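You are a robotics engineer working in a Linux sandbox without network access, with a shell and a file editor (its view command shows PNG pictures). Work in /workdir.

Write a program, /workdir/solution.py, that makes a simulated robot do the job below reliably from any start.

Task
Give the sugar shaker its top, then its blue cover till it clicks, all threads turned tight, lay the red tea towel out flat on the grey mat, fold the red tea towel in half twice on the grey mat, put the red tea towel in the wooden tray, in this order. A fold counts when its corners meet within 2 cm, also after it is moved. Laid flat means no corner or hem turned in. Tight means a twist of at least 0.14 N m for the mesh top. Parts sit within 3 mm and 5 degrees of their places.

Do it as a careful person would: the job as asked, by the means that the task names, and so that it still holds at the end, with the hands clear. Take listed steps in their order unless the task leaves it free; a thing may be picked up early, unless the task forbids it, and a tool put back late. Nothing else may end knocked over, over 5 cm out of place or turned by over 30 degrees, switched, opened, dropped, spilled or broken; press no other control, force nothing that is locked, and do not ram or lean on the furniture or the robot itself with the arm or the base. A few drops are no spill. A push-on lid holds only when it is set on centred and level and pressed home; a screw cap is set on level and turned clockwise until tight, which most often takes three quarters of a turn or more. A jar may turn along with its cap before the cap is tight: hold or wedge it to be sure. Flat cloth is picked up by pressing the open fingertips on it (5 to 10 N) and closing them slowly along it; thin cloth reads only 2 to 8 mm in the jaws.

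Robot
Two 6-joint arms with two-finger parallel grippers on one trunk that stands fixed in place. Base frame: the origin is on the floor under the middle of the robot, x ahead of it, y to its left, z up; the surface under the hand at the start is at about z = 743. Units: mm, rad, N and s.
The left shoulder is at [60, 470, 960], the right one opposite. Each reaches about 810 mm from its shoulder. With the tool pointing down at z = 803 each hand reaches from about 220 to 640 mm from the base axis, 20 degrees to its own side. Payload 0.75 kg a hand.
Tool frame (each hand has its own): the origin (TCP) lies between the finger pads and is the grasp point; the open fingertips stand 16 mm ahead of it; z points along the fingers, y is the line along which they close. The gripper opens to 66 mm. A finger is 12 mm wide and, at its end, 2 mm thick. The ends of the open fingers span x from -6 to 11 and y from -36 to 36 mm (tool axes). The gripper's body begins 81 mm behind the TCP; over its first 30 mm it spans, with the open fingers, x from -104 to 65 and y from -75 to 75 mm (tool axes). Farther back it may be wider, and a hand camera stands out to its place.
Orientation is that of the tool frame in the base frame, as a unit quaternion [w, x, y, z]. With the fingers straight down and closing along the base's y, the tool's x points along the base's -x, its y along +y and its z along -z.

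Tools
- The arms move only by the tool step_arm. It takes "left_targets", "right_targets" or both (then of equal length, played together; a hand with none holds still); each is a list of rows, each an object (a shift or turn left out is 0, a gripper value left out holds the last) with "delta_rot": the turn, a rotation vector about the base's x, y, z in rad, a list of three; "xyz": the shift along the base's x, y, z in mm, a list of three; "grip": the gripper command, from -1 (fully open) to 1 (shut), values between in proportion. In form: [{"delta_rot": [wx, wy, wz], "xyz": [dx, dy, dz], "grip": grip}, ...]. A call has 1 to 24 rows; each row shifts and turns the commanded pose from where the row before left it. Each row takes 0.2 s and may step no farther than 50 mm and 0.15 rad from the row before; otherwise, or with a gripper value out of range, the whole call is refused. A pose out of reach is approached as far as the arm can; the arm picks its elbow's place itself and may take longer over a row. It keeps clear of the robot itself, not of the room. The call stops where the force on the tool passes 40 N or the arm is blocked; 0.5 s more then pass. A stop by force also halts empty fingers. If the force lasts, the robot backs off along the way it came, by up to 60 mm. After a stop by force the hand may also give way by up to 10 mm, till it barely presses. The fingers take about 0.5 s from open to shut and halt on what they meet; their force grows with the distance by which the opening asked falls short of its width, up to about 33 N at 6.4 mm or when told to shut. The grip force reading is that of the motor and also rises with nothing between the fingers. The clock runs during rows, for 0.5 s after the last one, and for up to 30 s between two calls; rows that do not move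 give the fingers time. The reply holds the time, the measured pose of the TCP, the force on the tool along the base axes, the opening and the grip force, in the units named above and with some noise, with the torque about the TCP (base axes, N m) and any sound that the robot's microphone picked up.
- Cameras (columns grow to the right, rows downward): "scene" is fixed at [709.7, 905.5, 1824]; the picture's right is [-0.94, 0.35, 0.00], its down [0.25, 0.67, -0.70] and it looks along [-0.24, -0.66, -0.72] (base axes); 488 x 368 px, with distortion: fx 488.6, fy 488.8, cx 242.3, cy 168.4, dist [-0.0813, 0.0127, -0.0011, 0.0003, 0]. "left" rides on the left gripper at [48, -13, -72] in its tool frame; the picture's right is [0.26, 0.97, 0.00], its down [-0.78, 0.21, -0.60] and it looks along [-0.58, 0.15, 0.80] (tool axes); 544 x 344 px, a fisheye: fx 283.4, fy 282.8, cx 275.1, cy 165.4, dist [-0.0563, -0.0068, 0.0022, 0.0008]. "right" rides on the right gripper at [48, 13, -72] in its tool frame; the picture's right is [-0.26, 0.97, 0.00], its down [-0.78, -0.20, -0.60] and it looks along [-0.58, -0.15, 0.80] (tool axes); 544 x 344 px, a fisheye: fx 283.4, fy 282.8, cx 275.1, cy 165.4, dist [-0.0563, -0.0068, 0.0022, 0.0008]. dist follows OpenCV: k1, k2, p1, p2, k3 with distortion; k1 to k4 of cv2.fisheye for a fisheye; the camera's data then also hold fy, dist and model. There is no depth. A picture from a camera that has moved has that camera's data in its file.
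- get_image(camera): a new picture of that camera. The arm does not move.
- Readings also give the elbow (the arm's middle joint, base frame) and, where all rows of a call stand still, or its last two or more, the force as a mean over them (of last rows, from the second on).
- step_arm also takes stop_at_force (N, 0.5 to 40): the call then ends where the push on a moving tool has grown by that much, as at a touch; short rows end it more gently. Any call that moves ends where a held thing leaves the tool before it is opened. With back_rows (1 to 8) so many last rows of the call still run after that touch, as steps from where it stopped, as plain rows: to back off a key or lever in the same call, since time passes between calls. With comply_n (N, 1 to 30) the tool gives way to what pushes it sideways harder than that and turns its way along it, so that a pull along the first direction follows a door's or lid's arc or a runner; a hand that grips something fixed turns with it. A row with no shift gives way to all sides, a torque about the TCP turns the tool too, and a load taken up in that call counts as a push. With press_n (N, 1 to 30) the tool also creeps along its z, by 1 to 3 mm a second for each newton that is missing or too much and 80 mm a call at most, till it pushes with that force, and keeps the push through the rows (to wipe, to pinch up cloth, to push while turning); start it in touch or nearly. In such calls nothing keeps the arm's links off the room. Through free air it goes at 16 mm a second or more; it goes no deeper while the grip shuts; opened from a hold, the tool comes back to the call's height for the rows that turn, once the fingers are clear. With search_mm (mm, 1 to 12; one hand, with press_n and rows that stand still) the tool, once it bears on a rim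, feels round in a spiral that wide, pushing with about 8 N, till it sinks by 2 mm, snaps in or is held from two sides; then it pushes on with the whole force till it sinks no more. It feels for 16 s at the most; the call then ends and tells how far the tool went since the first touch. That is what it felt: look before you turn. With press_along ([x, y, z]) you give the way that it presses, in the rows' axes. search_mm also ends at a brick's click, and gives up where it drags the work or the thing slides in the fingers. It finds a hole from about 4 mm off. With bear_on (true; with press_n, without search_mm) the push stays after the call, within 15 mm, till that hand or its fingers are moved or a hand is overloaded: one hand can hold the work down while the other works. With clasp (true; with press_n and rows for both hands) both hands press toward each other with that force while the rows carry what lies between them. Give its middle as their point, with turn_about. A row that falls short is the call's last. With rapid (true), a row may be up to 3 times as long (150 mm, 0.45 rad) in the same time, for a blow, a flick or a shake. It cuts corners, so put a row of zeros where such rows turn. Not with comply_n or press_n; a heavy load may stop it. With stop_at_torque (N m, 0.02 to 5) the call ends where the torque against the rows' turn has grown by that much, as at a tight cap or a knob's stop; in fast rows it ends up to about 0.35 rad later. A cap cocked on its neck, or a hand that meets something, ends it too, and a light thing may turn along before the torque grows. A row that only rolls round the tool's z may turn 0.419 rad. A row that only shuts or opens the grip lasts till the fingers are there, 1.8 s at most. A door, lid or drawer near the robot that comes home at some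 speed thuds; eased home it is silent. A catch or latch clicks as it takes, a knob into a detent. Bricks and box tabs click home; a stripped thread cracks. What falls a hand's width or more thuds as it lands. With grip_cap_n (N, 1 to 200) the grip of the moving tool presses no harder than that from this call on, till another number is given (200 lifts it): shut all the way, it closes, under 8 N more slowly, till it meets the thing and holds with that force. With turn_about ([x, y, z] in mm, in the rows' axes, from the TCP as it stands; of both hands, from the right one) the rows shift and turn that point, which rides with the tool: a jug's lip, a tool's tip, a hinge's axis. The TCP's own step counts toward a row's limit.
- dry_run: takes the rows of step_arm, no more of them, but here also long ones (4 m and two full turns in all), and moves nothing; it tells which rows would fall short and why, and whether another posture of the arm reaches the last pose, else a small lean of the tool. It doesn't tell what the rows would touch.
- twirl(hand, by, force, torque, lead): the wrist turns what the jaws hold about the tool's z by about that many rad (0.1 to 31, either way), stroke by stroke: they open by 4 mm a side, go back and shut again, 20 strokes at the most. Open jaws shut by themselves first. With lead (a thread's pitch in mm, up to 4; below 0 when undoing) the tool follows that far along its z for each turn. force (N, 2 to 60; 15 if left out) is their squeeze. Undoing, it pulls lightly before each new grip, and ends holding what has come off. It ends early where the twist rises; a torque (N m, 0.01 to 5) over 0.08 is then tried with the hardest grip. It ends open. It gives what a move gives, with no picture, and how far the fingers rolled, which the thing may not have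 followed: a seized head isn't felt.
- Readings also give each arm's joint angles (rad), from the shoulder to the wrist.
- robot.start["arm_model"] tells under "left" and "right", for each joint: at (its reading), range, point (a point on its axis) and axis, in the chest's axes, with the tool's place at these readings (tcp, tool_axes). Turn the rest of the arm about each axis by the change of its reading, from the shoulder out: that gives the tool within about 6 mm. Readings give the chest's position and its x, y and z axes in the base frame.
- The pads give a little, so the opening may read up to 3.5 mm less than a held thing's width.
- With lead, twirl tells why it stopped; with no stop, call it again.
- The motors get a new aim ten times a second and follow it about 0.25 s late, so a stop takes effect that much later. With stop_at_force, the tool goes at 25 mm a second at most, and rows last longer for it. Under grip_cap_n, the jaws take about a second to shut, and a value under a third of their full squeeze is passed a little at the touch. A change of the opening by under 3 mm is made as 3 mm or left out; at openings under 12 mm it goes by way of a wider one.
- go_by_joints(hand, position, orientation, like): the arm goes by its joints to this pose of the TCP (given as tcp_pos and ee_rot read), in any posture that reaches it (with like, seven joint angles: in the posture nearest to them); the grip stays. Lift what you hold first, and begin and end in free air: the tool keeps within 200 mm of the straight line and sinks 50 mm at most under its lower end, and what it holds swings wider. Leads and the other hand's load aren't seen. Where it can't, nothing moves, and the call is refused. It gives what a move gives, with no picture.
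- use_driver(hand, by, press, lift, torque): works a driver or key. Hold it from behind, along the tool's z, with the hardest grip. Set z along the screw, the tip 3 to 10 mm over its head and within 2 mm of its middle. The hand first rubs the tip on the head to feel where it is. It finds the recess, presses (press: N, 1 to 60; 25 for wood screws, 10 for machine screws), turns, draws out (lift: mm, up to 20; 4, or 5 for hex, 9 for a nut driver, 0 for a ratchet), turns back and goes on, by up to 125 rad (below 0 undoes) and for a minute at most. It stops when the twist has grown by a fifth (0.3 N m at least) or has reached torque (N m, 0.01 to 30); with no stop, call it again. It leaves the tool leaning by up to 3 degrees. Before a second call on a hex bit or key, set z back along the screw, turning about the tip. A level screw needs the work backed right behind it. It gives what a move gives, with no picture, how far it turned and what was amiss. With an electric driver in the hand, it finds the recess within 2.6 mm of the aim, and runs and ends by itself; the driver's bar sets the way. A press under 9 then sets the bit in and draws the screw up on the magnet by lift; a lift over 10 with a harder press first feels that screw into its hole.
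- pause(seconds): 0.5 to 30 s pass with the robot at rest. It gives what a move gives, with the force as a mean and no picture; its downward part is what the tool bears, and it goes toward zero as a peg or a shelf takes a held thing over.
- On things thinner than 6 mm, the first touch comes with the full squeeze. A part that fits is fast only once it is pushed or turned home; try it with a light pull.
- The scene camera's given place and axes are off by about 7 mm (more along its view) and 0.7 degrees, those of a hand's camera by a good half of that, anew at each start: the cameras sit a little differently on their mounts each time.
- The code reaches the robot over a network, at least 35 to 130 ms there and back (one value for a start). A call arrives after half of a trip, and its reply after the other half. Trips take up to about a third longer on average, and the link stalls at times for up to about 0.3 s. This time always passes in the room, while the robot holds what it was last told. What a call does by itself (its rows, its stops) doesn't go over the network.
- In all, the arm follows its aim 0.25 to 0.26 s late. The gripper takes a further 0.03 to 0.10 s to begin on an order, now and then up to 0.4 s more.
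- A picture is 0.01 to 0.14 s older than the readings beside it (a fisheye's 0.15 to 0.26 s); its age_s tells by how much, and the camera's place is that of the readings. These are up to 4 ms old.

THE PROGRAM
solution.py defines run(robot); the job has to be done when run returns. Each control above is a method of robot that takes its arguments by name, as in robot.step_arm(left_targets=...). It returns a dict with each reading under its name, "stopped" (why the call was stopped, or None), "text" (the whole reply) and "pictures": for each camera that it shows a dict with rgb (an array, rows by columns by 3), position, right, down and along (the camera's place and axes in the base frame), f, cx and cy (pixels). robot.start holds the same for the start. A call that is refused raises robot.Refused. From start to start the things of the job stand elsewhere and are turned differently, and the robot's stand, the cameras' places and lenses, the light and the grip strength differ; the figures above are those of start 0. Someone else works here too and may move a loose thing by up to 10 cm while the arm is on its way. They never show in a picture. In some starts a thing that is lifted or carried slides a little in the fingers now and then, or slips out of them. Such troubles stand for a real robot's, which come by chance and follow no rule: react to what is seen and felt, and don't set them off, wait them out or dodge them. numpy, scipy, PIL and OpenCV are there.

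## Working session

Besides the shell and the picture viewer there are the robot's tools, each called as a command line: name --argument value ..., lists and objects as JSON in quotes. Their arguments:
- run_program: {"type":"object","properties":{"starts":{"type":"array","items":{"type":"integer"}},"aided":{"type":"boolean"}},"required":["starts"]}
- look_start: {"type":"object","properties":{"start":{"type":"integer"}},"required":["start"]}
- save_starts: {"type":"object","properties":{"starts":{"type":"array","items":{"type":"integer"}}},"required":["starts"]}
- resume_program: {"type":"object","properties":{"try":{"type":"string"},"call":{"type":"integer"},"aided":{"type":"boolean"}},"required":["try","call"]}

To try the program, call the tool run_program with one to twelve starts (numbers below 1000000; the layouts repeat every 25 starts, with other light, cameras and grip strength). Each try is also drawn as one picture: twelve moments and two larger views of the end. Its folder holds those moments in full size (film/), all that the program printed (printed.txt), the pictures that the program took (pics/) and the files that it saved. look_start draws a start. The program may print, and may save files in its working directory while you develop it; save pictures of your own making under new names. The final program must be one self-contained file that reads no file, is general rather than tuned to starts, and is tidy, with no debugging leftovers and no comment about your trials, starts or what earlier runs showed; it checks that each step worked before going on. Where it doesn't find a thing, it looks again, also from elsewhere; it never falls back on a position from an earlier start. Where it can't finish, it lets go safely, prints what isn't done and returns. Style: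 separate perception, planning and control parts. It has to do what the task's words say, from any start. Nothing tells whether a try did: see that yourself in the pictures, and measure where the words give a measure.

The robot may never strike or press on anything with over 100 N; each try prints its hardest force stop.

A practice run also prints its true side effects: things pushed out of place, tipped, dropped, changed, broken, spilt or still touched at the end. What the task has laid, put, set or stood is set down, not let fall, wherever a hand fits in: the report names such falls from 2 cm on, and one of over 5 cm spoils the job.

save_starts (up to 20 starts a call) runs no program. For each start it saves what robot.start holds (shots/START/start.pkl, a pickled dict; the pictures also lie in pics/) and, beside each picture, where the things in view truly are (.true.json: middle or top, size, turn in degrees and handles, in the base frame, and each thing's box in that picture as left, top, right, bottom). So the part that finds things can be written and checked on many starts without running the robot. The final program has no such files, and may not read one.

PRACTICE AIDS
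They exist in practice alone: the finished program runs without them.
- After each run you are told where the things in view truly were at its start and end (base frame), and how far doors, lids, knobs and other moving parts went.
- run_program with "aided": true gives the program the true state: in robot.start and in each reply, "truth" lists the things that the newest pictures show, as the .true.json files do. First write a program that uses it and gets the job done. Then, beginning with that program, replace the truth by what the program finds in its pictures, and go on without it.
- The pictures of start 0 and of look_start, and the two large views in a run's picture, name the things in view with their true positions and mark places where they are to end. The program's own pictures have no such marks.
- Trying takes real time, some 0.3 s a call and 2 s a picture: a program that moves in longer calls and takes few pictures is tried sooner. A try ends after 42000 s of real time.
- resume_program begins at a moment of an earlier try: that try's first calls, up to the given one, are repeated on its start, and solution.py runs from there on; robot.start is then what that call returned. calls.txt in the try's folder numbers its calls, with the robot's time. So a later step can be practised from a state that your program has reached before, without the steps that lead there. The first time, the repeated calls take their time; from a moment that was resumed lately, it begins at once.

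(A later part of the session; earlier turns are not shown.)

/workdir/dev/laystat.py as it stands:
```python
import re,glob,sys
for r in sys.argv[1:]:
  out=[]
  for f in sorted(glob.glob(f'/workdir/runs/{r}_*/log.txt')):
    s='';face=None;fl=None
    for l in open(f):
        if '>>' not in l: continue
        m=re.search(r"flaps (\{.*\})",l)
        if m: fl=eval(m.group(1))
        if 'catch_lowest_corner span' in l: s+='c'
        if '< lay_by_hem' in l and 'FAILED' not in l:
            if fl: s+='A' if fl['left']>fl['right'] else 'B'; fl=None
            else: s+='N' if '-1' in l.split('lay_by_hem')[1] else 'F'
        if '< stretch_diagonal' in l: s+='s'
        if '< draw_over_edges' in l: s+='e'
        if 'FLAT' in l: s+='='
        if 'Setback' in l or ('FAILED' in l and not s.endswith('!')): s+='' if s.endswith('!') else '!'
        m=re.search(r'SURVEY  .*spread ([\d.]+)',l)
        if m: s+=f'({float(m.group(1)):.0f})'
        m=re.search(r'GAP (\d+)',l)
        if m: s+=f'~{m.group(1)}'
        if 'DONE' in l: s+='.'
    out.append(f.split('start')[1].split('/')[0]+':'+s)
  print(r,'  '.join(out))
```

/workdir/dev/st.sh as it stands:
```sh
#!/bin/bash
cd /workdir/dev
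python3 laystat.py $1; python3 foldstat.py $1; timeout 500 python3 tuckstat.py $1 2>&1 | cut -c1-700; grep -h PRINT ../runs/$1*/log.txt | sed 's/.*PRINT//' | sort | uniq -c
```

run_program --starts '[236,237,239,240,241,242,243,244,245,246,247,250]' --aided true

```text
start 236: the program ran to its end; ended at 2002 s after 1219 calls; force stops 0; side effects: red towel is still touched; picture: runs/086_start236/film.png
truly, at the start (base frame, mm): shaker can middle [625.0, -350.0, 781.0], turned -95.0 degrees; mesh top middle [605.0, -514.0, 750.0], turned -123.0 degrees; blue cover middle [568.0, 251.0, 746.0], turned -97.0 degrees; red tea towel middle [428.0, 341.0, 762.0], its own corners [[390.0, 316.0, 742.0], [424.0, 228.0, 741.0], [496.0, 242.0, 770.0], [512.0, 443.0, 741.0]], 26% lying open; grey mat top [443.0, -60.0, 743.0], turned -90.0 degrees; linen tray top [408.0, -452.0, 745.0], turned -91.0 degrees; wooden tray middle [408.0, -452.0, 752.0], turned -91.0 degrees; tea towel middle [68.0, 948.0, 913.0], its own corners [[-46.0, 781.0, 911.0], [-41.0, 783.0, 913.0], [-42.0, 790.0, 914.0], [-42.0, 794.0, 916.0]], 26% lying open
truly, at the end (base frame, mm): shaker can middle [626.0, -351.0, 781.0], turned -105.0 degrees; mesh top middle [626.0, -351.0, 822.0], turned 62.0 degrees; blue cover middle [626.0, -351.0, 832.0], turned 179.0 degrees; red tea towel middle [533.0, -44.0, 744.0], its own corners [[406.0, 164.0, 744.0], [679.0, 148.0, 748.0], [639.0, -243.0, 741.0], [395.0, -239.0, 744.0]], 94% lying open; grey mat top [443.0, -60.0, 743.0], turned -90.0 degrees; linen tray top [408.0, -452.0, 745.0], turned -91.0 degrees; wooden tray middle [408.0, -452.0, 752.0], turned -91.0 degrees
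EXC KeyboardInterrupt('time')

start 237: the program ran to its end; ended at 938 s after 511 calls; force stops 0; side effects: none; picture: runs/086_start237/film.png
truly, at the start (base frame, mm): shaker can middle [699.0, -238.0, 781.0], turned -120.0 degrees; mesh top middle [630.0, -412.0, 750.0], turned -67.0 degrees; blue cover middle [736.0, 317.0, 746.0], turned -56.0 degrees; red tea towel middle [428.0, 441.0, 762.0], its own corners [[390.0, 416.0, 742.0], [424.0, 328.0, 741.0], [496.0, 342.0, 770.0], [512.0, 543.0, 741.0]], 26% lying open; grey mat top [443.0, 40.0, 743.0], turned -90.0 degrees; linen tray top [407.0, -376.0, 745.0], turned -85.0 degrees; wooden tray middle [407.0, -376.0, 752.0], turned -85.0 degrees; tea towel middle [68.0, 1048.0, 913.0], its own corners [[-46.0, 881.0, 911.0], [-41.0, 883.0, 913.0], [-43.0, 890.0, 914.0], [-42.0, 894.0, 916.0]], 26% lying open
truly, at the end (base frame, mm): shaker can middle [704.0, -236.0, 781.0], turned -118.0 degrees; mesh top middle [475.0, 103.0, 753.0], turned 15.0 degrees; blue cover middle [736.0, 317.0, 746.0], turned -56.0 degrees; red tea towel middle [428.0, 441.0, 762.0], its own corners [[390.0, 416.0, 742.0], [424.0, 328.0, 741.0], [496.0, 342.0, 770.0], [512.0, 543.0, 741.0]], 26% lying open; grey mat top [443.0, 40.0, 743.0], turned -90.0 degrees; linen tray top [407.0, -376.0, 745.0], turned -85.0 degrees; wooden tray middle [407.0, -376.0, 752.0], turned -85.0 degrees

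start 239: the program ran to its end; ended at 836 s after 523 calls; force stops 0; side effects: none; picture: runs/086_start239/film.png
truly, at the start (base frame, mm): shaker can middle [638.0, -397.0, 781.0], turned -61.0 degrees; mesh top middle [623.0, -489.0, 750.0], turned -87.0 degrees; blue cover middle [679.0, 137.0, 746.0], turned -98.0 degrees; red tea towel middle [428.0, 341.0, 762.0], its own corners [[390.0, 315.0, 742.0], [424.0, 227.0, 741.0], [496.0, 242.0, 770.0], [512.0, 443.0, 741.0]], 26% lying open; grey mat top [443.0, -60.0, 743.0], turned -90.0 degrees; linen tray top [405.0, -459.0, 745.0], turned -96.0 degrees; wooden tray middle [405.0, -459.0, 752.0], turned -96.0 degrees
truly, at the end (base frame, mm): shaker can middle [638.0, -397.0, 781.0], turned -79.0 degrees; mesh top middle [638.0, -397.0, 822.0], turned 46.0 degrees; blue cover middle [638.0, -397.0, 831.0], turned -142.0 degrees; red tea towel middle [412.0, -460.0, 749.0], its own corners [[338.0, -374.0, 756.0], [335.0, -371.0, 750.0], [334.0, -369.0, 748.0], [333.0, -369.0, 746.0]], 26% lying open; grey mat top [443.0, -60.0, 743.0], turned -90.0 degrees; linen tray top [406.0, -460.0, 745.0], turned -96.0 degrees; wooden tray middle [406.0, -460.0, 752.0], turned -96.0 degrees

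start 240: the program ran to its end; ended at 584 s after 395 calls; force stops 0; side effects: none; picture: runs/086_start240/film.png
truly, at the start (base frame, mm): shaker can middle [699.0, -345.0, 781.0], turned -62.0 degrees; mesh top middle [674.0, -455.0, 750.0], turned -102.0 degrees; blue cover middle [594.0, 268.0, 746.0], turned -63.0 degrees; red tea towel middle [428.0, 341.0, 762.0], its own corners [[390.0, 316.0, 742.0], [424.0, 228.0, 741.0], [496.0, 242.0, 770.0], [512.0, 443.0, 741.0]], 26% lying open; grey mat top [443.0, -60.0, 743.0], turned -90.0 degrees; linen tray top [419.0, -444.0, 745.0], turned -93.0 degrees
truly, at the end (base frame, mm): shaker can middle [700.0, -346.0, 781.0], turned -89.0 degrees; mesh top middle [700.0, -346.0, 822.0], turned 60.0 degrees; blue cover middle [700.0, -346.0, 831.0], turned -155.0 degrees; red tea towel middle [426.0, -433.0, 749.0], its own corners [[348.0, -345.0, 751.0], [345.0, -348.0, 748.0], [353.0, -343.0, 748.0], [351.0, -343.0, 746.0]], 26% lying open; grey mat top [443.0, -60.0, 743.0], turned -90.0 degrees; linen tray top [423.0, -446.0, 745.0], turned -92.0 degrees; wooden tray middle [423.0, -446.0, 752.0], turned -92.0 degrees

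start 241: the program ran to its end; ended at 534 s after 347 calls; force stops 0; side effects: none; picture: runs/086_start241/film.png
truly, at the start (base frame, mm): shaker can middle [717.0, -352.0, 781.0], turned -85.0 degrees; mesh top middle [639.0, -351.0, 750.0], turned -95.0 degrees; blue cover middle [575.0, 277.0, 746.0], turned -89.0 degrees; red tea towel middle [428.0, 341.0, 762.0], its own corners [[390.0, 315.0, 742.0], [424.0, 227.0, 741.0], [496.0, 242.0, 770.0], [512.0, 443.0, 741.0]], 26% lying open; grey mat top [443.0, -60.0, 743.0], turned -90.0 degrees; linen tray top [414.0, -444.0, 745.0], turned -85.0 degrees; wooden tray middle [414.0, -444.0, 752.0], turned -85.0 degrees
truly, at the end (base frame, mm): shaker can middle [719.0, -351.0, 781.0], turned -136.0 degrees; mesh top middle [371.0, -146.0, 753.0], turned -31.0 degrees; blue cover middle [575.0, 277.0, 746.0], turned -89.0 degrees; red tea towel middle [428.0, 341.0, 762.0], its own corners [[390.0, 315.0, 742.0], [424.0, 227.0, 741.0], [496.0, 242.0, 770.0], [512.0, 443.0, 741.0]], 26% lying open; grey mat top [443.0, -60.0, 743.0], turned -90.0 degrees; linen tray top [414.0, -444.0, 745.0], turned -85.0 degrees; wooden tray middle [414.0, -444.0, 752.0], turned -85.0 degrees

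start 242: the program ran to its end; ended at 595 s after 387 calls; force stops 0; side effects: none; picture: runs/086_start242/film.png
truly, at the start (base frame, mm): shaker can middle [686.0, -259.0, 781.0], turned -70.0 degrees; mesh top middle [601.0, -468.0, 750.0], turned -103.0 degrees; blue cover middle [678.0, 161.0, 746.0], turned -104.0 degrees; red tea towel middle [428.0, 341.0, 762.0], its own corners [[390.0, 316.0, 742.0], [424.0, 228.0, 741.0], [496.0, 242.0, 770.0], [512.0, 443.0, 741.0]], 26% lying open; grey mat top [443.0, -60.0, 743.0], turned -90.0 degrees; linen tray top [408.0, -430.0, 745.0], turned -90.0 degrees; tea towel middle [68.0, 948.0, 913.0], its own corners [[-46.0, 781.0, 911.0], [-41.0, 783.0, 913.0], [-42.0, 790.0, 914.0], [-42.0, 794.0, 916.0]], 26% lying open; wooden tray middle [408.0, -430.0, 752.0], turned -90.0 degrees
truly, at the end (base frame, mm): shaker can middle [687.0, -260.0, 781.0], turned -73.0 degrees; mesh top middle [687.0, -260.0, 822.0], turned 89.0 degrees; blue cover middle [687.0, -260.0, 831.0], turned -140.0 degrees; red tea towel middle [417.0, -429.0, 749.0], its own corners [[334.0, -351.0, 759.0], [331.0, -354.0, 758.0], [336.0, -346.0, 748.0], [337.0, -343.0, 746.0]], 26% lying open; grey mat top [443.0, -60.0, 743.0], turned -90.0 degrees; linen tray top [408.0, -430.0, 745.0], turned -90.0 degrees; wooden tray middle [408.0, -430.0, 752.0], turned -90.0 degrees

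start 243: the program ran to its end; ended at 1714 s after 1056 calls; force stops 0; side effects: none; picture: runs/086_start243/film.png
truly, at the start (base frame, mm): shaker can middle [714.0, -275.0, 781.0], turned -123.0 degrees; mesh top middle [622.0, -385.0, 750.0], turned -88.0 degrees; blue cover middle [656.0, 218.0, 746.0], turned -59.0 degrees; red tea towel middle [428.0, 341.0, 762.0], its own corners [[390.0, 315.0, 742.0], [424.0, 227.0, 741.0], [496.0, 242.0, 770.0], [512.0, 443.0, 741.0]], 26% lying open; grey mat top [443.0, -60.0, 743.0], turned -90.0 degrees; linen tray top [409.0, -445.0, 745.0], turned -93.0 degrees; tea towel middle [68.0, 948.0, 913.0], its own corners [[-46.0, 781.0, 911.0], [-41.0, 783.0, 913.0], [-42.0, 790.0, 914.0], [-42.0, 794.0, 916.0]], 26% lying open; wooden tray middle [409.0, -445.0, 752.0], turned -93.0 degrees
truly, at the end (base frame, mm): shaker can middle [718.0, -272.0, 781.0], turned -95.0 degrees; mesh top middle [718.0, -272.0, 822.0], turned 123.0 degrees; blue cover middle [718.0, -272.0, 831.0], turned -99.0 degrees; red tea towel middle [408.0, -455.0, 751.0], its own corners [[322.0, -367.0, 748.0], [322.0, -371.0, 758.0], [321.0, -387.0, 749.0], [327.0, -385.0, 750.0]], 25% lying open; grey mat top [443.0, -60.0, 743.0], turned -90.0 degrees; linen tray top [411.0, -446.0, 745.0], turned -93.0 degrees; wooden tray middle [411.0, -446.0, 752.0], turned -93.0 degrees

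start 244: the program ran to its end; ended at 716 s after 465 calls; force stops 0; side effects: none; picture: runs/086_start244/film.png
truly, at the start (base frame, mm): shaker can middle [636.0, -298.0, 781.0], turned -121.0 degrees; mesh top middle [736.0, -350.0, 750.0], turned -62.0 degrees; blue cover middle [707.0, 240.0, 746.0], turned -79.0 degrees; red tea towel middle [428.0, 441.0, 762.0], its own corners [[390.0, 415.0, 742.0], [424.0, 327.0, 741.0], [496.0, 342.0, 770.0], [512.0, 543.0, 741.0]], 26% lying open; grey mat top [443.0, 40.0, 743.0], turned -90.0 degrees; linen tray top [423.0, -376.0, 745.0], turned -89.0 degrees; wooden tray middle [423.0, -376.0, 752.0], turned -89.0 degrees; tea towel middle [68.0, 1048.0, 913.0], its own corners [[-46.0, 881.0, 911.0], [-41.0, 883.0, 913.0], [-42.0, 890.0, 914.0], [-42.0, 894.0, 916.0]], 26% lying open
truly, at the end (base frame, mm): shaker can middle [634.0, -297.0, 781.0], turned -152.0 degrees; mesh top middle [634.0, -297.0, 822.0], turned 45.0 degrees; blue cover middle [634.0, -297.0, 832.0], turned -124.0 degrees; red tea towel middle [422.0, -384.0, 749.0], its own corners [[326.0, -320.0, 749.0], [331.0, -315.0, 753.0], [324.0, -313.0, 746.0], [323.0, -312.0, 748.0]], 26% lying open; grey mat top [443.0, 40.0, 743.0], turned -90.0 degrees; linen tray top [424.0, -377.0, 745.0], turned -89.0 degrees; wooden tray middle [424.0, -377.0, 752.0], turned -89.0 degrees

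start 245: the program ran to its end; ended at 2003 s after 1253 calls; force stops 0; side effects: red towel is still touched; picture: runs/086_start245/film.png
truly, at the start (base frame, mm): shaker can middle [713.0, -286.0, 781.0], turned -63.0 degrees; mesh top middle [676.0, -445.0, 750.0], turned -63.0 degrees; blue cover middle [566.0, 233.0, 746.0], turned -100.0 degrees; red tea towel middle [428.0, 341.0, 762.0], its own corners [[390.0, 315.0, 742.0], [424.0, 227.0, 741.0], [496.0, 242.0, 770.0], [512.0, 443.0, 741.0]], 26% lying open; grey mat top [443.0, -60.0, 743.0], turned -90.0 degrees; linen tray top [418.0, -440.0, 745.0], turned -91.0 degrees; tea towel middle [68.0, 948.0, 913.0], its own corners [[-46.0, 781.0, 911.0], [-41.0, 783.0, 913.0], [-42.0, 790.0, 914.0], [-42.0, 794.0, 916.0]], 26% lying open; wooden tray middle [418.0, -440.0, 752.0], turned -91.0 degrees
truly, at the end (base frame, mm): shaker can middle [708.0, -288.0, 781.0], turned -81.0 degrees; mesh top middle [708.0, -288.0, 822.0], turned 117.0 degrees; blue cover middle [708.0, -288.0, 832.0], turned 179.0 degrees; red tea towel middle [512.0, -43.0, 745.0], its own corners [[378.0, -251.0, 748.0], [655.0, -243.0, 744.0], [634.0, 107.0, 741.0], [391.0, 151.0, 758.0]], 94% lying open; grey mat top [443.0, -60.0, 743.0], turned -90.0 degrees; linen tray top [418.0, -440.0, 745.0], turned -91.0 degrees; wooden tray middle [418.0, -440.0, 752.0], turned -91.0 degrees
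EXC KeyboardInterrupt('time')

start 246: the program ran to its end; ended at 752 s after 489 calls; force stops 0; side effects: none; picture: runs/086_start246/film.png
truly, at the start (base frame, mm): shaker can middle [643.0, -390.0, 781.0], turned -58.0 degrees; mesh top middle [677.0, -487.0, 750.0], turned -103.0 degrees; blue cover middle [694.0, 235.0, 746.0], turned -61.0 degrees; red tea towel middle [428.0, 341.0, 762.0], its own corners [[390.0, 316.0, 742.0], [424.0, 228.0, 741.0], [496.0, 242.0, 770.0], [512.0, 443.0, 741.0]], 26% lying open; grey mat top [443.0, -60.0, 743.0], turned -90.0 degrees; linen tray top [408.0, -450.0, 745.0], turned -99.0 degrees; tea towel middle [68.0, 948.0, 913.0], its own corners [[-46.0, 781.0, 911.0], [-41.0, 783.0, 913.0], [-42.0, 790.0, 914.0], [-42.0, 794.0, 916.0]], 26% lying open; wooden tray middle [408.0, -450.0, 752.0], turned -99.0 degrees
truly, at the end (base frame, mm): shaker can middle [644.0, -392.0, 781.0], turned -100.0 degrees; mesh top middle [644.0, -392.0, 822.0], turned 127.0 degrees; blue cover middle [644.0, -392.0, 831.0], turned -113.0 degrees; red tea towel middle [402.0, -448.0, 748.0], its own corners [[320.0, -363.0, 749.0], [326.0, -361.0, 751.0], [326.0, -357.0, 746.0], [326.0, -355.0, 748.0]], 27% lying open; grey mat top [443.0, -60.0, 743.0], turned -90.0 degrees; linen tray top [410.0, -451.0, 745.0], turned -99.0 degrees; wooden tray middle [410.0, -451.0, 752.0], turned -99.0 degrees

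start 247: the program ran to its end; ended at 683 s after 426 calls; force stops 0; side effects: none; picture: runs/086_start247/film.png
truly, at the start (base frame, mm): shaker can middle [729.0, -315.0, 781.0], turned -100.0 degrees; mesh top middle [608.0, -394.0, 750.0], turned -77.0 degrees; blue cover middle [681.0, 227.0, 746.0], turned -100.0 degrees; red tea towel middle [428.0, 341.0, 762.0], its own corners [[390.0, 315.0, 742.0], [424.0, 227.0, 741.0], [496.0, 242.0, 770.0], [512.0, 443.0, 741.0]], 26% lying open; grey mat top [443.0, -60.0, 743.0], turned -90.0 degrees; linen tray top [409.0, -454.0, 745.0], turned -86.0 degrees; tea towel middle [68.0, 948.0, 913.0], its own corners [[-46.0, 781.0, 911.0], [-41.0, 783.0, 913.0], [-42.0, 790.0, 914.0], [-42.0, 794.0, 916.0]], 26% lying open; wooden tray middle [409.0, -454.0, 752.0], turned -86.0 degrees
truly, at the end (base frame, mm): shaker can middle [728.0, -310.0, 781.0], turned -129.0 degrees; mesh top middle [728.0, -310.0, 822.0], turned 96.0 degrees; blue cover middle [728.0, -310.0, 832.0], turned -147.0 degrees; red tea towel middle [422.0, -457.0, 749.0], its own corners [[324.0, -389.0, 749.0], [329.0, -387.0, 754.0], [329.0, -384.0, 746.0], [328.0, -384.0, 748.0]], 25% lying open; grey mat top [443.0, -60.0, 743.0], turned -90.0 degrees; linen tray top [412.0, -455.0, 745.0], turned -85.0 degrees; wooden tray middle [412.0, -455.0, 752.0], turned -85.0 degrees

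start 250: the program ran to its end; ended at 1782 s after 1092 calls; force stops 0; side effects: none; picture: runs/086_start250/film.png
truly, at the start (base frame, mm): shaker can middle [610.0, -385.0, 781.0], turned -101.0 degrees; mesh top middle [704.0, -456.0, 750.0], turned -82.0 degrees; blue cover middle [725.0, 242.0, 746.0], turned -55.0 degrees; red tea towel middle [428.0, 341.0, 762.0], its own corners [[390.0, 316.0, 742.0], [424.0, 228.0, 741.0], [496.0, 242.0, 770.0], [512.0, 443.0, 741.0]], 26% lying open; grey mat top [443.0, -60.0, 743.0], turned -90.0 degrees; linen tray top [399.0, -454.0, 745.0], turned -86.0 degrees; tea towel middle [68.0, 948.0, 913.0], its own corners [[-46.0, 781.0, 911.0], [-41.0, 783.0, 913.0], [-42.0, 790.0, 914.0], [-42.0, 794.0, 916.0]], 26% lying open
truly, at the end (base frame, mm): shaker can middle [610.0, -384.0, 781.0], turned -132.0 degrees; mesh top middle [610.0, -384.0, 822.0], turned 78.0 degrees; blue cover middle [610.0, -384.0, 832.0], turned -107.0 degrees; red tea towel middle [397.0, -457.0, 750.0], its own corners [[314.0, -371.0, 748.0], [312.0, -370.0, 746.0], [319.0, -381.0, 754.0], [306.0, -384.0, 747.0]], 26% lying open; grey mat top [443.0, -60.0, 743.0], turned -90.0 degrees; linen tray top [399.0, -454.0, 745.0], turned -86.0 degrees; wooden tray middle [399.0, -454.0, 752.0], turned -86.0 degrees
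```

```bash
cd /workdir; dev/st.sh 086; for s in 237 241; do echo; grep '>>' runs/086_start$s/log.txt | cut -c1-200; done
```

```text
086 236:ccB!(465)ccAs=(23)~22!ccAes=(15)~15(16)~16!ccAesFs=(55)~18!ccccAs=(24)~18!ccA  237:!  239:!cc!ccBes=(10)~10(12)~6.  240:!ccAs=(14)~5(9)~10.  241:!  242:ccAe=(16)~10(17)~10.  243:!ccAes=(30)~6!(30)ccAes=(37)~19!(36)ccBese=(21)~23!ccAes=(11)~3(20)~15.  244:!c!ccBes=(10)~14(10)~7.  245:ccA=(36)~17!ccA!(460)!cccAeseseF=(30)~4!ccA!(458)ccBeseseFeseseF  246:!ccBes=(10)~12(10)~11.  247:!ccBFes=(10)~12(8)~11.  250:ccAes=(28)~4!ccA!(452)ccAes=(33)~16!ccA=(15)~8!ccA!(445)ccAs=(10)~5(15)~14.
0123 086_239 R[-4,4] L[-4,2] | [5,-4] [5,-8] [3,-1] s10.2 g10 | [5,-5] [2,-2] [1,0] s12.2 g6 DONE
0123 086_240 R[-1,0] L[-4,3] | [7,3] [-5,7] [3,-3] s14.5 g5 | [-3,-2] [-6,-5] [2,0] s9.4 g10 DONE
0123 086_242 R[-2,-5] L[1,-3] | [-2,8] [-7,8] [-2,2] s16.2 g10 | [-3,-8] [-6,-11] [-1,-3] s17.3 g10 DONE
0123 086_243 R[-1,2] L[-3,0] | [6,-2] [0,-30] [3,0] s30.3 g6 X t is turned in
0123 086_243 R[-2,2] L[-3,1] | [5,-5] [3,-36] [3,-2] s36.9 g19 X rs do not meet
0123 086_245 R[-8,-3] L[-3,-1] | [6,-7] [5,-35] [2,1] s36.2 g17 X rs do not meet
0123 086_245 R[-3,-1] L[-20,-20] | [19,23] [14,2] [21,18] s30.4 g4 X t is turned in
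0123 086_250 R[-4,1] L[0,0] | [0,1] [-5,-27] [1,-1] s28.5 g4 X t is turned in
0123 086_250 R[-2,2] L[-3,2] | [6,-6] [-5,-32] [3,-2] s33.1 g16 X rs do not meet
1032 086_236 R[-3,-1] L[-4,0] | [0,5] [-14,16] [4,1] s22.8 g22 X rs do not meet
1032 086_236 R[-5,-3] L[-3,-3] | [2,-13] [0,8] [3,2] s23.8 g18 X rs do not meet
1032 086_243 R[-1,-3] L[-2,-2] | [-4,-2] [-14,13] [3,3] s20.9 g23 X rs do not meet
1032 086_244 R[-2,-2] L[-3,-3] | [8,-1] [0,5] [3,3] s10.4 g14 | [7,-2] [2,-7] [-1,1] s10.1 g7 DONE
1032 086_246 R[-6,2] L[-3,-1] | [2,1] [-4,7] [4,1] s10.0 g12 | [0,-4] [-6,-6] [0,2] s10.0 g11 DONE
1032 086_247 R[-4,-3] L[-2,0] | [2,2] [-4,7] [2,2] s9.8 g12 | [0,-3] [-5,-5] [-1,0] s8.5 g11 DONE
2301 086_250 R[-6,-2] L[-5,-1] | [7,-3] [8,-12] [3,2] s14.9 g8 X t is turned in
2301 086_250 R[-2,0] L[-4,2] | [2,6] [-3,4] [3,-3] s9.9 g5 | [7,-11] [-6,-14] [2,-1] s15.3 g14 DONE
3210 086_236 R[-4,0] L[-1,1] | [4,3] [-6,13] [2,-1] s15.3 g15 | [-5,-2] [-12,-9] [0,1] s15.7 g16 X rs do not meet
3210 086_236 R[-2,-1] L[0,0] | [-1,-20] [-29,-46] [0,1] s55.4 g18 X rs do not meet
3210 086_243 R[-4,-2] L[3,0] | [-1,1] [-7,7] [1,3] s11.1 g3 | [5,-18] [-1,-20] [0,-4] s20.0 g15 DONE
086 236 A10 s2 = ! A[Fl1o28 b3]25 e9 s3 = ! A[Nl0u15 b1]37 e41 s58 F7 s3 = ! A9 s3 = ! A[Fr2u11 b3]12 
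086 237 
086 239 B17 e8 s4 = 
086 240 A9 s5 = 
086 241 
086 242 A[Fr1u10 b16]12 e7 = 
086 243 A24 e32 s4 = ! A[Fr1u11 b16]15 e18 s3 = ! B[Fl3u19 b13]17 e[Nr1? z11 b7]12 s5 e7 = ! A16 e6 s4 = 
086 244 B17 e12 s5 = 
086 245 A3 = ! ! ! A[Nl3u40 b2]37 e[Nl3u45 b3]40 s[Nl3u49 b0]33 e[Nl3u47 b5]43 s[Nl3u49 b5]42 e[Nl3u50 b5]40 F7 = ! ! B[Nl3? z15 b12]10 e[Nl3? z15 b12]7 s[Nl3? z14 b12]8 e[Nl3? z14 b12]7 s[Nl3? z15 b12]8 e[Nl3? z15 b12]6 F[Fl2u28 b0][Nl3? z14 b12]32 e[Nl3? z15 b12]9 s[Nl3? z14 b13]7 e[Nl3? z14 b12]5 s[Nl3? z14 b12]11 e[Nl3? z14 b11]8 F[Fl2u23 b-2][Nl3? z14 b12]27 
086 246 B17 e21 s3 = 
086 247 B[Fr0o26 b14][Nr1u136 b3]91 F[Fr0u37 b7]37 e28 s3 = 
086 250 A16 e10 s5 = ! ! A[Fl2u18 b4]27 e18 s5 = ! A4 = ! ! A12 s5 = 
      2  Not done: give the sugar shaker its top and its cover
      2  Not done: lay out and fold the red tea towel and put it in the tray
      3  Setback: the blue cover slipped out of the fingers
      1  Setback: the fingers did not get round the shaker can
      4  Setback: the folded towel bulges as over a corner that is turned in
      8  Setback: the folded towel's corners do not meet
      1  Setback: the hanging towel's lowest corner was missed
      5  Setback: the mesh top did not screw tight
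     30  Setback: the mesh top is not where it was
      1  Setback: the mesh top slid in the fingers
      2  Setback: the mesh top slipped out of the fingers
      2  Setback: the shaker can is not where it was
      5  Setback: the towel did not open
      2  Setback: the towel slipped out of the fingers
      1  Stopped: the mesh top is not where it was
      1  Stopped: the mesh top slid in the fingers

[49 70s] >> < move_part 
[71 101s] >> < move_part 
[88 123s] >> < screw_on_top FAILED the mesh top slipped out of the fingers
[88 123s] >> PRINT Setback: the mesh top slipped out of the fingers
[120 187s] >> < move_part FAILED the mesh top is not where it was
[120 187s] >> PRINT Setback: the mesh top is not where it was
[132 210s] >> < move_part FAILED the mesh top is not where it was
[132 210s] >> PRINT Setback: the mesh top is not where it was
[144 233s] >> < move_part FAILED the mesh top is not where it was
[144 233s] >> PRINT Setback: the mesh top is not where it was
[156 256s] >> < move_part FAILED the mesh top is not where it was
[156 256s] >> PRINT Setback: the mesh top is not where it was
[168 279s] >> < move_part FAILED the mesh top is not where it was
[168 279s] >> PRINT Setback: the mesh top is not where it was
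[170 282s] >> < screw_on_top FAILED the mesh top is not where it was
[170 282s] >> PRINT Setback: the mesh top is not where it was
[200 344s] >> < move_part FAILED the mesh top is not where it was
[200 344s] >> PRINT Setback: the mesh top is not where it was
[212 367s] >> < move_part FAILED the mesh top is not where it was
[212 367s] >> PRINT Setback: the mesh top is not where it was
[224 391s] >> < move_part FAILED the mesh top is not where it was
[224 391s] >> PRINT Setback: the mesh top is not where it was
[236 414s] >> < move_part FAILED the mesh top is not where it was
[236 414s] >> PRINT Setback: the mesh top is not where it was
[248 436s] >> < move_part FAILED the mesh top is not where it was
[248 436s] >> PRINT Setback: the mesh top is not where it was
[250 439s] >> < screw_on_top FAILED the mesh top is not where it was
[250 439s] >> PRINT Setback: the mesh top is not where it was
[280 499s] >> < move_part FAILED the mesh top is not where it was
[280 499s] >> PRINT Setback: the mesh top is not where it was
[292 522s] >> < move_part FAILED the mesh top is not where it was
[292 522s] >> PRINT Setback: the mesh top is not where it was
[304 544s] >> < move_part FAILED the mesh top is not where it was
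[304 544s] >> PRINT Setback: the mesh top is not where it was
[316 568s] >> < move_part FAILED the mesh top is not where it was
[316 568s] >> PRINT Setback: the mesh top is not where it was
[328 591s] >> < move_part FAILED the mesh top is not where it was
[328 591s] >> PRINT Setback: the mesh top is not where it was
[330 593s] >> < screw_on_top FAILED the mesh top is not where it was
[330 593s] >> PRINT Setback: the mesh top is not where it was
[360 652s] >> < move_part FAILED the mesh top is not where it was
[360 652s] >> PRINT Setback: the mesh top is not where it was
[372 675s] >> < move_part FAILED the mesh top is not where it was
[372 675s] >> PRINT Setback: the mesh top is not where it was
[384 698s] >> < move_part FAILED the mesh top is not where it was
[384 698s] >> PRINT Setback: the mesh top is not where it was
[396 721s] >> < move_part FAILED the mesh top is not where it was
[396 721s] >> PRINT Setback: the mesh top is not where it was
[408 744s] >> < move_part FAILED the mesh top is not where it was
[408 744s] >> PRINT Setback: the mesh top is not where it was
[410 746s] >> < screw_on_top FAILED the mesh top is not where it was
[410 746s] >> PRINT Setback: the mesh top is not where it was
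[440 806s] >> < move_part FAILED the mesh top is not where it was
[440 806s] >> PRINT Setback: the mesh top is not where it was
[452 828s] >> < move_part FAILED the mesh top is not where it was
[452 828s] >> PRINT Setback: the mesh top is not where it was
[464 852s] >> < move_part FAILED the mesh top is not where it was
[464 852s] >> PRINT Setback: the mesh top is not where it was
[476 875s] >> < move_part FAILED the mesh top is not where it was
[476 875s] >> PRINT Setback: the mesh top is not where it was
[488 898s] >> < move_part FAILED the mesh top is not where it was
[488 898s] >> PRINT Setback: the mesh top is not where it was
[490 900s] >> < screw_on_top FAILED the mesh top is not where it was
[490 900s] >> PRINT Setback: the mesh top is not where it was
[511 938s] >> < move_part 
[511 938s] >> < assemble_shaker FAILED the mesh top is not where it was
[511 938s] >> PRINT Stopped: the mesh top is not where it was
[511 938s] >> PRINT Not done: give the sugar shaker its top and its cover
[511 938s] >> PRINT Not done: lay out and fold the red tea towel and put it in the tray

[34 48s] >> < move_part FAILED the shaker can is not where it was
[34 48s] >> PRINT Setback: the shaker can is not where it was
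[56 80s] >> < move_part 
[75 108s] >> < move_part 
[87 123s] >> < screw_on_top FAILED the mesh top slipped out of the fingers
[87 123s] >> PRINT Setback: the mesh top slipped out of the fingers
[115 160s] >> < move_part 
[147 209s] >> < screw_on_top FAILED the mesh top did not screw tight
[147 209s] >> PRINT Setback: the mesh top did not screw tight
[192 284s] >> < screw_on_top FAILED the mesh top did not screw tight
[192 284s] >> PRINT Setback: the mesh top did not screw tight
[238 361s] >> < screw_on_top FAILED the mesh top did not screw tight
[238 361s] >> PRINT Setback: the mesh top did not screw tight
[288 442s] >> < screw_on_top FAILED the mesh top did not screw tight
[288 442s] >> PRINT Setback: the mesh top did not screw tight
[322 495s] >> < screw_on_top FAILED the mesh top slid in the fingers
[322 495s] >> PRINT Setback: the mesh top slid in the fingers
[347 534s] >> < move_part 
[347 534s] >> < assemble_shaker FAILED the mesh top slid in the fingers
[347 534s] >> PRINT Stopped: the mesh top slid in the fingers
[347 534s] >> PRINT Not done: give the sugar shaker its top and its cover
[347 534s] >> PRINT Not done: lay out and fold the red tea towel and put it in the tray
```

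```bash
cd /workdir && for s in 237 241; do echo; awk -F'[][ ]' '$2>=76 && $2<=96' runs/086_start$s/log.txt | sed 's/| towel own.*//' | cut -c1-330; done; grep -h "look .* top" runs/086_start241/log.txt | sed 's/.*| top/top/; s/| cover.*//' | uniq | tail -30
```

```text
[76 108s]    . step_arm  [3] 0.7s r p[371.5, -152.5, 787.2] F[-4.2, -4.5, 1.3] M[-0.08, 0.15, -0.01] w65.9 g0.1 
[77 109s]    . step_arm  [5] 0.9s r p[369.4, -154.3, 759.2] F[-0.1, 0.5, 2.5] M[-0.11, 0.19, -0.02] w65.9 g0.1 
[78 109s] look 14 right close_on_part can [323, -2, 784] y-120 t0 | top [371, -150, 753] y-27 t0 | cover [736, 317, 746] y-56 t0 
[79 111s]    . step_arm  [3] 0.7s r p[372.7, -150.8, 760.9] F[-5.5, -5.0, 1.4] M[0.19, -0.11, -0.01] w65.9 g0.0 
[80 112s]    . step_arm  [3] 0.7s r p[369.6, -154.3, 759.2] F[5.3, 6.7, -0.3] M[-0.1, 0.05, 0.03] w65.7 g0.1 
[81 113s]    . step_arm  [3] 0.7s r p[372.3, -152.3, 761.5] F[-0.6, -0.6, -4.0] M[0.15, -0.17, -0.01] w65.9 g0.2 
[82 114s]    . step_arm  [2] 0.9s r p[372.4, -152.3, 761.5] F[3.1, 3.5, 0.2] M[-0.19, 0.14, 0.0] w54.8 g21.3 
[83 116s]    . step_arm  [4] 1.6s r p[374.1, -153.7, 872.3] F[0.5, 0.5, -4.4] M[0.11, -0.18, 0.01] w54.4 g20.9 
[84 118s]    . step_arm  [6] 1.7s r p[358.4, -62.3, 878.1] F[-5.9, -7.8, 0.0] M[0.16, -0.15, -0.03] w54.4 g21.0 
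[85 118s] look 15 right set_on can [323, -2, 784] y-120 t0 | top [355, -61, 862] y-5 t1 | cover [736, 317, 746] y-56 t0 
[86 120s]    . step_arm  [8] 1.9s r p[279.1, 44.8, 876.7] F[-4.1, -11.3, -1.1] M[0.18, -0.06, 0.02] w54.4 g20.4 
[87 120s] look 16 right set_on can [323, -2, 784] y-120 t0 | top [275, 47, 861] y-5 t1 | cover [736, 317, 746] y-56 t0 
[88 123s]    . step_arm  [6] 1.8s r p[326.8, -6.5, 867.8] F[-4.4, -6.1, -1.1] M[0.19, -0.1, -0.02] w0.0 g16.6 stopped in row 6 (right hand): the held thing left the tool; the commanded pose is now the measured one STOP:stopped in row 6 (right hand): the held thing left the tool; the commanded pose is now the measured one
[88 123s] >> < screw_on_top FAILED the mesh top slipped out of the fingers
[88 123s] >> PRINT Setback: the mesh top slipped out of the fingers
[89 124s]    . step_arm  [1] 1.0s r p[326.8, -6.5, 867.8] F[-1.1, -1.4, -1.3] M[0.1, -0.03, 0.03] w65.9 g0.0 
[90 126s]    . step_arm  [3] 0.7s r p[328.5, -2.7, 932.7] F[0.8, 0.8, -3.9] M[0.18, -0.08, 0.02] w65.9 g0.0 
[91 128s]    . step_arm  [7] 1.1s r p[328.1, -1.1, 956.0] F[-3.9, -7.8, -1.1] M[0.02, -0.09, 0.02] w65.9 g0.1 
[92 131s]    . step_arm  [13] 1.7s r p[337.7, -595.3, 999.3] F[-4.2, 1.7, -1.7] M[-0.09, -0.19, -0.02] w65.9 g0.1 
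[93 135s]    . step_arm  [18] 2.3s l p[308.8, 48.1, 925.5] F[-5.4, 8.4, -1.2] M[-0.17, -0.02, 0.04] w65.9 g0.0 
[94 135s] look 17 left find_part can [320, -6, 784] y-123 t0 | top [475, 103, 753] y15 t0 | cover [736, 317, 746] y-56 t0 
[95 137s]    . step_arm  [7] 1.1s l p[288.1, 35.3, 935.4] F[5.7, -9.5, 1.2] M[0.19, 0.02, -0.03] w65.9 g0.0 
[96 137s] look 18 left find_part can [320, -6, 784] y-123 t0 | top [475, 103, 753] y15 t0 | cover [736, 317, 746] y-56 t0 

[76 108s]    . step_arm  [2] 0.6s r p[375.7, -142.6, 850.3] F[-0.6, 0.2, -4.7] M[0.1, -0.13, 0.06] w65.5 g0.0 
[77 110s]    . step_arm  [7] 1.2s r p[379.8, -141.9, 868.4] F[-4.8, -4.4, 0.5] M[0.18, -0.11, -0.04] w65.5 g0.1 
[78 113s]    . step_arm  [7] 1.1s r p[367.4, -149.8, 774.1] F[2.2, 2.1, 3.1] M[-0.11, 0.16, -0.06] w65.5 g0.1 
[79 113s] look 14 right grip_part can [323, 2, 784] y-78 t0 | top [373, -146, 753] y-61 t0 | cover [575, 277, 746] y-89 t0 
[80 114s]    . step_arm  [4] 0.8s r p[370.4, -144.6, 784.4] F[3.7, 4.1, -4.0] M[-0.16, 0.12, 0.04] w65.5 g0.0 
[81 116s]    . step_arm  [3] 0.8s r p[375.0, -143.6, 786.9] F[-0.8, 0.3, -3.5] M[-0.04, 0.03, 0.03] w65.5 g0.0 
[82 117s]    . step_arm  [3] 0.7s r p[374.1, -144.4, 786.0] F[3.4, 3.9, -2.3] M[0.04, -0.07, 0.0] w65.5 g0.0 
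[83 118s]    . step_arm  [3] 0.7s r p[372.7, -143.9, 786.2] F[2.1, 2.8, -0.2] M[0.04, -0.14, 0.05] w65.5 g0.0 
[84 120s]    . step_arm  [5] 0.9s r p[372.5, -145.4, 759.8] F[1.6, 1.0, 3.0] M[-0.13, 0.14, -0.05] w65.5 g0.0 
[85 120s] look 15 right close_on_part can [323, 2, 784] y-78 t0 | top [373, -146, 753] y-61 t0 | cover [575, 277, 746] y-89 t0 
[86 121s]    . step_arm  [2] 1.1s r p[372.6, -145.6, 759.6] F[1.6, 2.2, 8.4] M[-0.41, 0.04, -0.02] w55.0 g25.2 
[87 123s]    . step_arm  [4] 1.9s r p[375.2, -144.9, 871.4] F[-1.9, -1.3, -0.4] M[0.12, -0.07, -0.02] w0.0 g19.5 heard: thud stopped in row 4 (right hand): the held thing left the tool; the commanded pose is now the measured one STOP:stopped in row 4 (right hand): the held thing left the tool; the commanded pose is now the measu
[87 123s] >> < screw_on_top FAILED the mesh top slipped out of the fingers
[87 123s] >> PRINT Setback: the mesh top slipped out of the fingers
[88 124s]    . step_arm  [1] 0.6s r p[375.2, -144.9, 871.4] F[-0.5, -0.5, 0.3] M[0.07, -0.11, -0.01] w65.5 g0.0 
[89 126s]    . step_arm  [3] 0.7s r p[378.2, -142.9, 934.8] F[-0.3, 0.8, -4.2] M[0.15, -0.11, -0.01] w65.5 g0.0 
[90 128s]    . step_arm  [8] 1.2s r p[378.7, -142.9, 952.2] F[-5.5, -4.9, -1.5] M[0.07, -0.17, 0.03] w65.5 g0.1 
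[91 130s]    . step_arm  [7] 1.3s r p[288.2, -32.3, 918.4] F[-3.8, -8.2, -1.7] M[0.15, -0.16, 0.01] w65.5 g0.0 
[92 130s] look 16 right find_part can [323, 2, 784] y-78 t0 | top [373, -146, 754] y-61 t0 | cover [575, 277, 746] y-89 t0 
[93 132s]    . step_arm  [7] 1.1s r p[309.0, -46.2, 935.8] F[4.1, 7.5, 0.0] M[-0.02, 0.08, -0.04] w65.5 g0.0 
[94 132s] look 17 right find_part can [323, 2, 784] y-78 t0 | top [373, -146, 754] y-61 t0 | cover [575, 277, 746] y-89 t0 
[95 137s]    . step_arm  [9] 2.2s r p[330.2, -171.8, 937.2] F[4.8, 5.4, 0.7] M[-0.18, 0.11, 0.05] w65.5 g0.0 
[96 137s] look 18 right find_part can [323, 2, 784] y-78 t0 | top [373, -146, 754] y-61 t0 | cover [575, 277, 746] y-89 t0 
top [639, -351, 750] y-95 t0 
top [371, -149, 793] y-61 t0 
top [373, -146, 753] y-61 t0 
top [373, -146, 754] y-61 t0 
top [372, -144, 788] y141 t179 
top [377, -149, 758] y141 t179 
top [357, -56, 870] y157 t180 
top [273, 48, 873] y157 t180 
top [322, 0, 859] y157 t180 
top [373, -150, 753] y-172 t180 
top [360, -59, 871] y-156 t179 
top [277, 49, 872] y-156 t179 
top [325, -1, 860] y-157 t179 
top [373, -150, 753] y-124 t180 
top [362, -57, 870] y-109 t180 
top [278, 48, 874] y-109 t179 
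top [326, 0, 861] y-109 t180 
top [374, -147, 753] y-82 t180 
top [364, -57, 873] y-65 t179 
top [280, 52, 870] y-66 t179 
top [328, 0, 861] y-66 t180 
top [371, -149, 753] y-31 t180 
top [367, -59, 870] y-16 t180 
top [282, 49, 873] y-16 t180 
top [331, -3, 861] y-17 t180 
top [371, -146, 753] y-31 t180 
```

```bash
cd /workdir && cat src/30_part_vision.py
```

```text
# ======================================================================================
# Perception: the shaker's parts
# ======================================================================================

# A rim of a round part has a radius, a height, a weight in a fit, and a slope by which it stands out from what rises
# above it, which decides how much of its far side shows. A stretch of wall has a radius, two heights and a weight.
# The level is that of the part's foot over the table; blueness and brightness are ranges for its upper face.
Part = collections.namedtuple("Part", "name height level grip_depth blueness brightness rims walls")
CAN = Part("shaker can", 82.0, 0.0, 26.0, (-0.2, 0.2), (-0.45, 9.0),
           [(22.8, 82.0, 3.0, 99.0), (24.0, 72.0, 1.5, 0.1), (27.0, 69.3, 1.5, 0.0), (27.0, 0.5, 0.7, -0.2)],
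           [(24.0, 73.0, 80.0, 4.0), (27.0, 56.0, 67.0, 3.0), (27.0, 40.0, 55.0, 3.0), (27.0, 15.0, 38.0, 3.0)])
TOP = Part("mesh top", 21.0, 0.0, 18.5, (-0.22, 0.22), (-1.6, -0.15),
           [(23.2, 21.0, 2.0, 99.0), (28.0, 0.0, 1.5, 0.0), (28.0, 12.5, 1.0, 0.5), (24.4, 20.0, 1.0, 1.2),
            (24.4, 13.0, 1.0, 0.0)], [(28.0, 1.0, 11.5, 2.0), (24.4, 14.0, 19.5, 1.0)])
COVER = Part("blue cover", 13.0, 0.0, 10.5, (0.22, 9.0), (-9.0, 9.0),
             [(27.5, 12.5, 2.0, 99.0), (28.0, 0.0, 1.5, 0.0)], [(28.0, 1.0, 11.5, 2.0)])
TOP_ON_CAN = TOP._replace(level=72.5, grip_depth=21.0)
COVER_ON_TOP = COVER._replace(level=85.0, grip_depth=22.0)
GOOD_FIT = 0.43

# The covered shaker as it shows from the side, about the middle of its cover.
COVER_SIDE = COVER._replace(rims=[(27.5, 6.0, 2.0, 99.0), (27.5, 6.0, 1.0, 0.0), (28.0, -6.5, 2.0, 0.0)],
                            walls=[(28.0, -5.5, 5.0, 2.0)])
BODY_SIDE = CAN._replace(rims=[(28.0, -19.0, 1.0, 0.0), (27.0, -91.0, 1.0, -99.0), (27.0, -91.0, 1.0, 0.0)],
                         walls=[(27.0, low, low + 15, 2.0) for low in (-88.0, -72.0, -56.0, -40.0)])


class PartView:
    """How well the outline of a part, put at trial places, agrees with the edges in one picture."""

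    ARCS = 16

    def __init__(self, camera, part):
        self.camera, self.part = camera, part
        logs = np.log(camera.rgb + 20.0)
        logs -= np.median(logs[logs.min(2) >= np.percentile(logs.min(2), 90)], axis=0)
        self.blueness, self.brightness = cv2.GaussianBlur(logs[..., 2] - logs[..., 0], (0, 0), 0.5), logs.mean(2)
        self.shade = self.blueness if part.blueness[0] > 0 else self.brightness
        self.slopes = {}

    def slope(self, blur):
        blur = round(blur, 1)
        if blur not in self.slopes:
            self.slopes[blur] = blur * np.dstack(np.gradient(cv2.GaussianBlur(self.shade, (0, 0), blur))[::-1])
        return self.slopes[blur]

    def rim_arcs(self, feet, density):
        """For each foot, short arcs of the rims as seen from it, and the weights of those that face the camera."""
        rims = np.repeat(np.array(self.part.rims), self.ARCS, 0)[:, :, None]
        angles = np.tile(np.linspace(0, 2 * np.pi, self.ARCS * density, endpoint=False), len(self.part.rims))
        outward = np.stack([np.cos(angles), np.sin(angles), 0 * angles], 1).reshape(-1, density, 3)
        arcs = rims[:, 0, None] * outward + rims[:, 1, None] * UP
        sight = (self.camera.position - feet)[:, None] - arcs.mean(1)
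        shows = np.sum(sight * outward.mean(1), -1) > -rims[:, 3, 0] * sight[..., 2] + 8.0
        return np.broadcast_to(arcs, (len(feet),) + arcs.shape), shows * rims[:, 2, 0]

    def wall_lines(self, feet, density):
        """The same for the walls' outlines."""
        walls = np.repeat(np.array(self.part.walls), 2, 0)
        sight = (self.camera.position - feet)[:, None, :2]
        share = walls[:, 0] / length(sight)
        angles = np.arctan2(sight[..., 1], sight[..., 0]) + np.arccos(np.minimum(share, 1)) * np.resize([1, -1], len(walls))
        lines = (walls[:, :1] * np.stack([np.cos(angles), np.sin(angles), 0 * angles], -1))[:, :, None]
        steepness = (self.camera.position - feet)[:, 2:] - walls[:, 2]
        return (lines + np.linspace(walls[:, 1], walls[:, 2], density).T[..., None] * UP,
                (share < 0.8) * walls[:, 3] / np.hypot(1, steepness / length(sight)))

    def agreement(self, places, blur_mm, density):
        """Edge strength and weight of the outline in view, for rows of x, y, z and, optionally, two tilts."""
        camera, feet = self.camera, places[:, :3]
        model, weight = (np.concatenate(pair, 1) for pair in zip(self.rim_arcs(feet, density), self.wall_lines(feet, density)))
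        if places.shape[1] > 3:
            model = model + np.cross(np.pad(places[:, 3:], ((0, 0), (0, 1)))[:, None, None], model)
        pixels = camera.project(feet[:, None, None] + model)
        weight = weight * camera.sees(pixels).all(-1)
        along = unit(np.gradient(pixels, axis=2))
        distance = np.median(length(camera.position - feet - self.part.height * UP))
        slope = sample(self.slope(max(0.8, blur_mm * camera.focal[0] / distance)), pixels)
        edge = np.abs(np.mean(slope[..., 0] * along[..., 1] - slope[..., 1] * along[..., 0], -1))
        strength = (edge / (length(slope).mean(-1) + 0.003)) ** 4 * np.minimum(edge / 0.1, 1.0) ** 0.25
        return np.sum(strength * weight, 1), weight.sum(1)

    def face(self, feet):
        """For each foot: whether the part's upper face is in view, has its hue, and has its usual brightness."""
        spots = np.array([[0, 0, 0], [13, 0, 0], [-13, 0, 0], [0, 13, 0], [0, -13, 0]]) + self.part.height * UP
        pixels = self.camera.project(feet[:, None] + spots)
        tests = [self.camera.sees(pixels).sum(1) >= 4]
        for image, (low, high) in ((self.blueness, self.part.blueness), (self.brightness, self.part.brightness)):
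            value = np.median(sample(image, pixels), axis=1)
            tests.append(tests[-1] & (value > low) & (value < high))
        return np.array(tests)


def part_scores(views, places, blur_mm, density):
    strength, weight = np.sum([view.agreement(places, blur_mm, density) for view in views], axis=0)
    return strength / np.maximum(weight, 1.2 * PartView.ARCS * views[0].part.rims[0][2])


def spot_part(cameras, part, area):
    """The likeliest places of the part's foot in an area, the best first."""
    views, grid = [PartView(camera, part) for camera in cameras], Grid(area, 3.0)
    places = np.dstack([grid.xy, np.full(grid.xy.shape[:2], TABLE_Z + 1 + part.level)]).reshape(-1, 3)
    _, likely, usual = np.any([view.face(places) for view in views], axis=0)
    scores = np.zeros(len(places), np.float32)
    for batch in np.array_split(np.flatnonzero(likely), 1 + likely.sum() // 4000) if likely.any() else []:
        scores[batch] = part_scores(views, places[batch], 1.5, 2)
    scores = (scores + 0.06 * usual).reshape(grid.xy.shape[:2])
    peaks = np.flatnonzero((scores == cv2.dilate(scores, disc(6))) & (scores > 0))
    return places[peaks[np.argsort(-scores.flat[peaks])]]


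def fit_part(cameras, part, guess, spread):
    """The part's frame near a guess at its foot, and its score; the spread is of x, y, z and, if given, two tilts."""
    views = [PartView(camera, part) for camera in cameras]
    spread = np.array(spread, float)
    guess = place = np.r_[guess, np.zeros(len(spread) - 3)]
    steps = np.array([1.0, 1.0, 1.0, 0.03, 0.03])[:len(spread)]
    reaches = [np.arange(-int(2.5 * size / step), int(2.5 * size / step) + 1) * step
               for size, step in zip(spread, (1.5, 1.5, 3.0, 1.0, 1.0))]
    moves = np.array(list(itertools.product(*reaches)))
    near = np.array(list(itertools.product((0, -1, 1), repeat=len(spread)))) * steps
    for moves, blur in [(moves, 1.0)] + [(near * size, max(0.7 * size, 0.3)) for size in np.repeat([1.0, 0.5, 0.2], 4)]:
        places = place + moves
        scores = part_scores(views, places, blur, 5)
        place = places[np.argmax(scores - 0.005 * np.sum(((places - guess) / spread) ** 2, 1))]
    score = part_scores(views, place[None], 0.6, 5)[0]
    return frame(place[:3], turn(np.pad(place[3:], (0, 6 - len(place))))), score


def match_parts(cameras, parts, target):
    """Which of the parts shows best near a target: the part, its foot and whether all pictures show it; or None."""
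    area, matches = np.repeat(target[:2], 2) + [-170, 170, -200, 200], []
    for part in parts:
        views = [PartView(camera, part) for camera in cameras]
        for place in spot_part(cameras, part, area)[:4]:
            pose, score = fit_part(cameras, part, place, (3, 3, 2))
            in_view, hue, usual = np.mean([view.face(pose[None, :3, 3])[:, 0] for view in views], axis=0)
            if hue > 0 and score + 0.08 * (usual - 0.4) > GOOD_FIT:
                matches.append((score + 0.1 * (in_view + usual), part, pose[:3, 3], in_view == 1))
    return max(matches, key=lambda match: match[0])[1:] if matches else None


def spot_fallen_shaker(cameras):
    """The middle of the cover of the shaker that lies on its side, and the heading from its foot to there; or None."""
    grid, z = Grid(TABLE_AREA, 3.0), TABLE_Z + 29
    blue = np.zeros(grid.xy.shape[:2], np.float32)
    for camera in cameras:
        colours, valid = grid.view(camera, z + 12)
        blue += valid & (colours[..., 2] > 1.8 * colours[..., 0] + 20)
    blue, fits = cv2.GaussianBlur(blue, (0, 0), 6), []
    for angle in np.radians(np.arange(0, 360, 8)) if blue.max() > 0.1 else []:
        lying = frame(at_height(grid.xy.reshape(-1, 2)[blue.argmax()], z), turn(angle * UP) @ turn(np.pi / 2 * LEFT))
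        local = [camera.placed(inverse(lying) @ camera.pose) for camera in cameras]
        cover, score = fit_part(local, COVER_SIDE, np.zeros(3), (0.5, 4, 5))
        score += fit_part(local, BODY_SIDE, cover[:3, 3], (0.5, 1.5, 1))[1]
        fits.append((score / 2, carry(lying, cover[:3, 3]), angle))
    best = max(fits, key=lambda fit: fit[0], default=[0.0])
    return best[1:] if best[0] > GOOD_FIT else None
```

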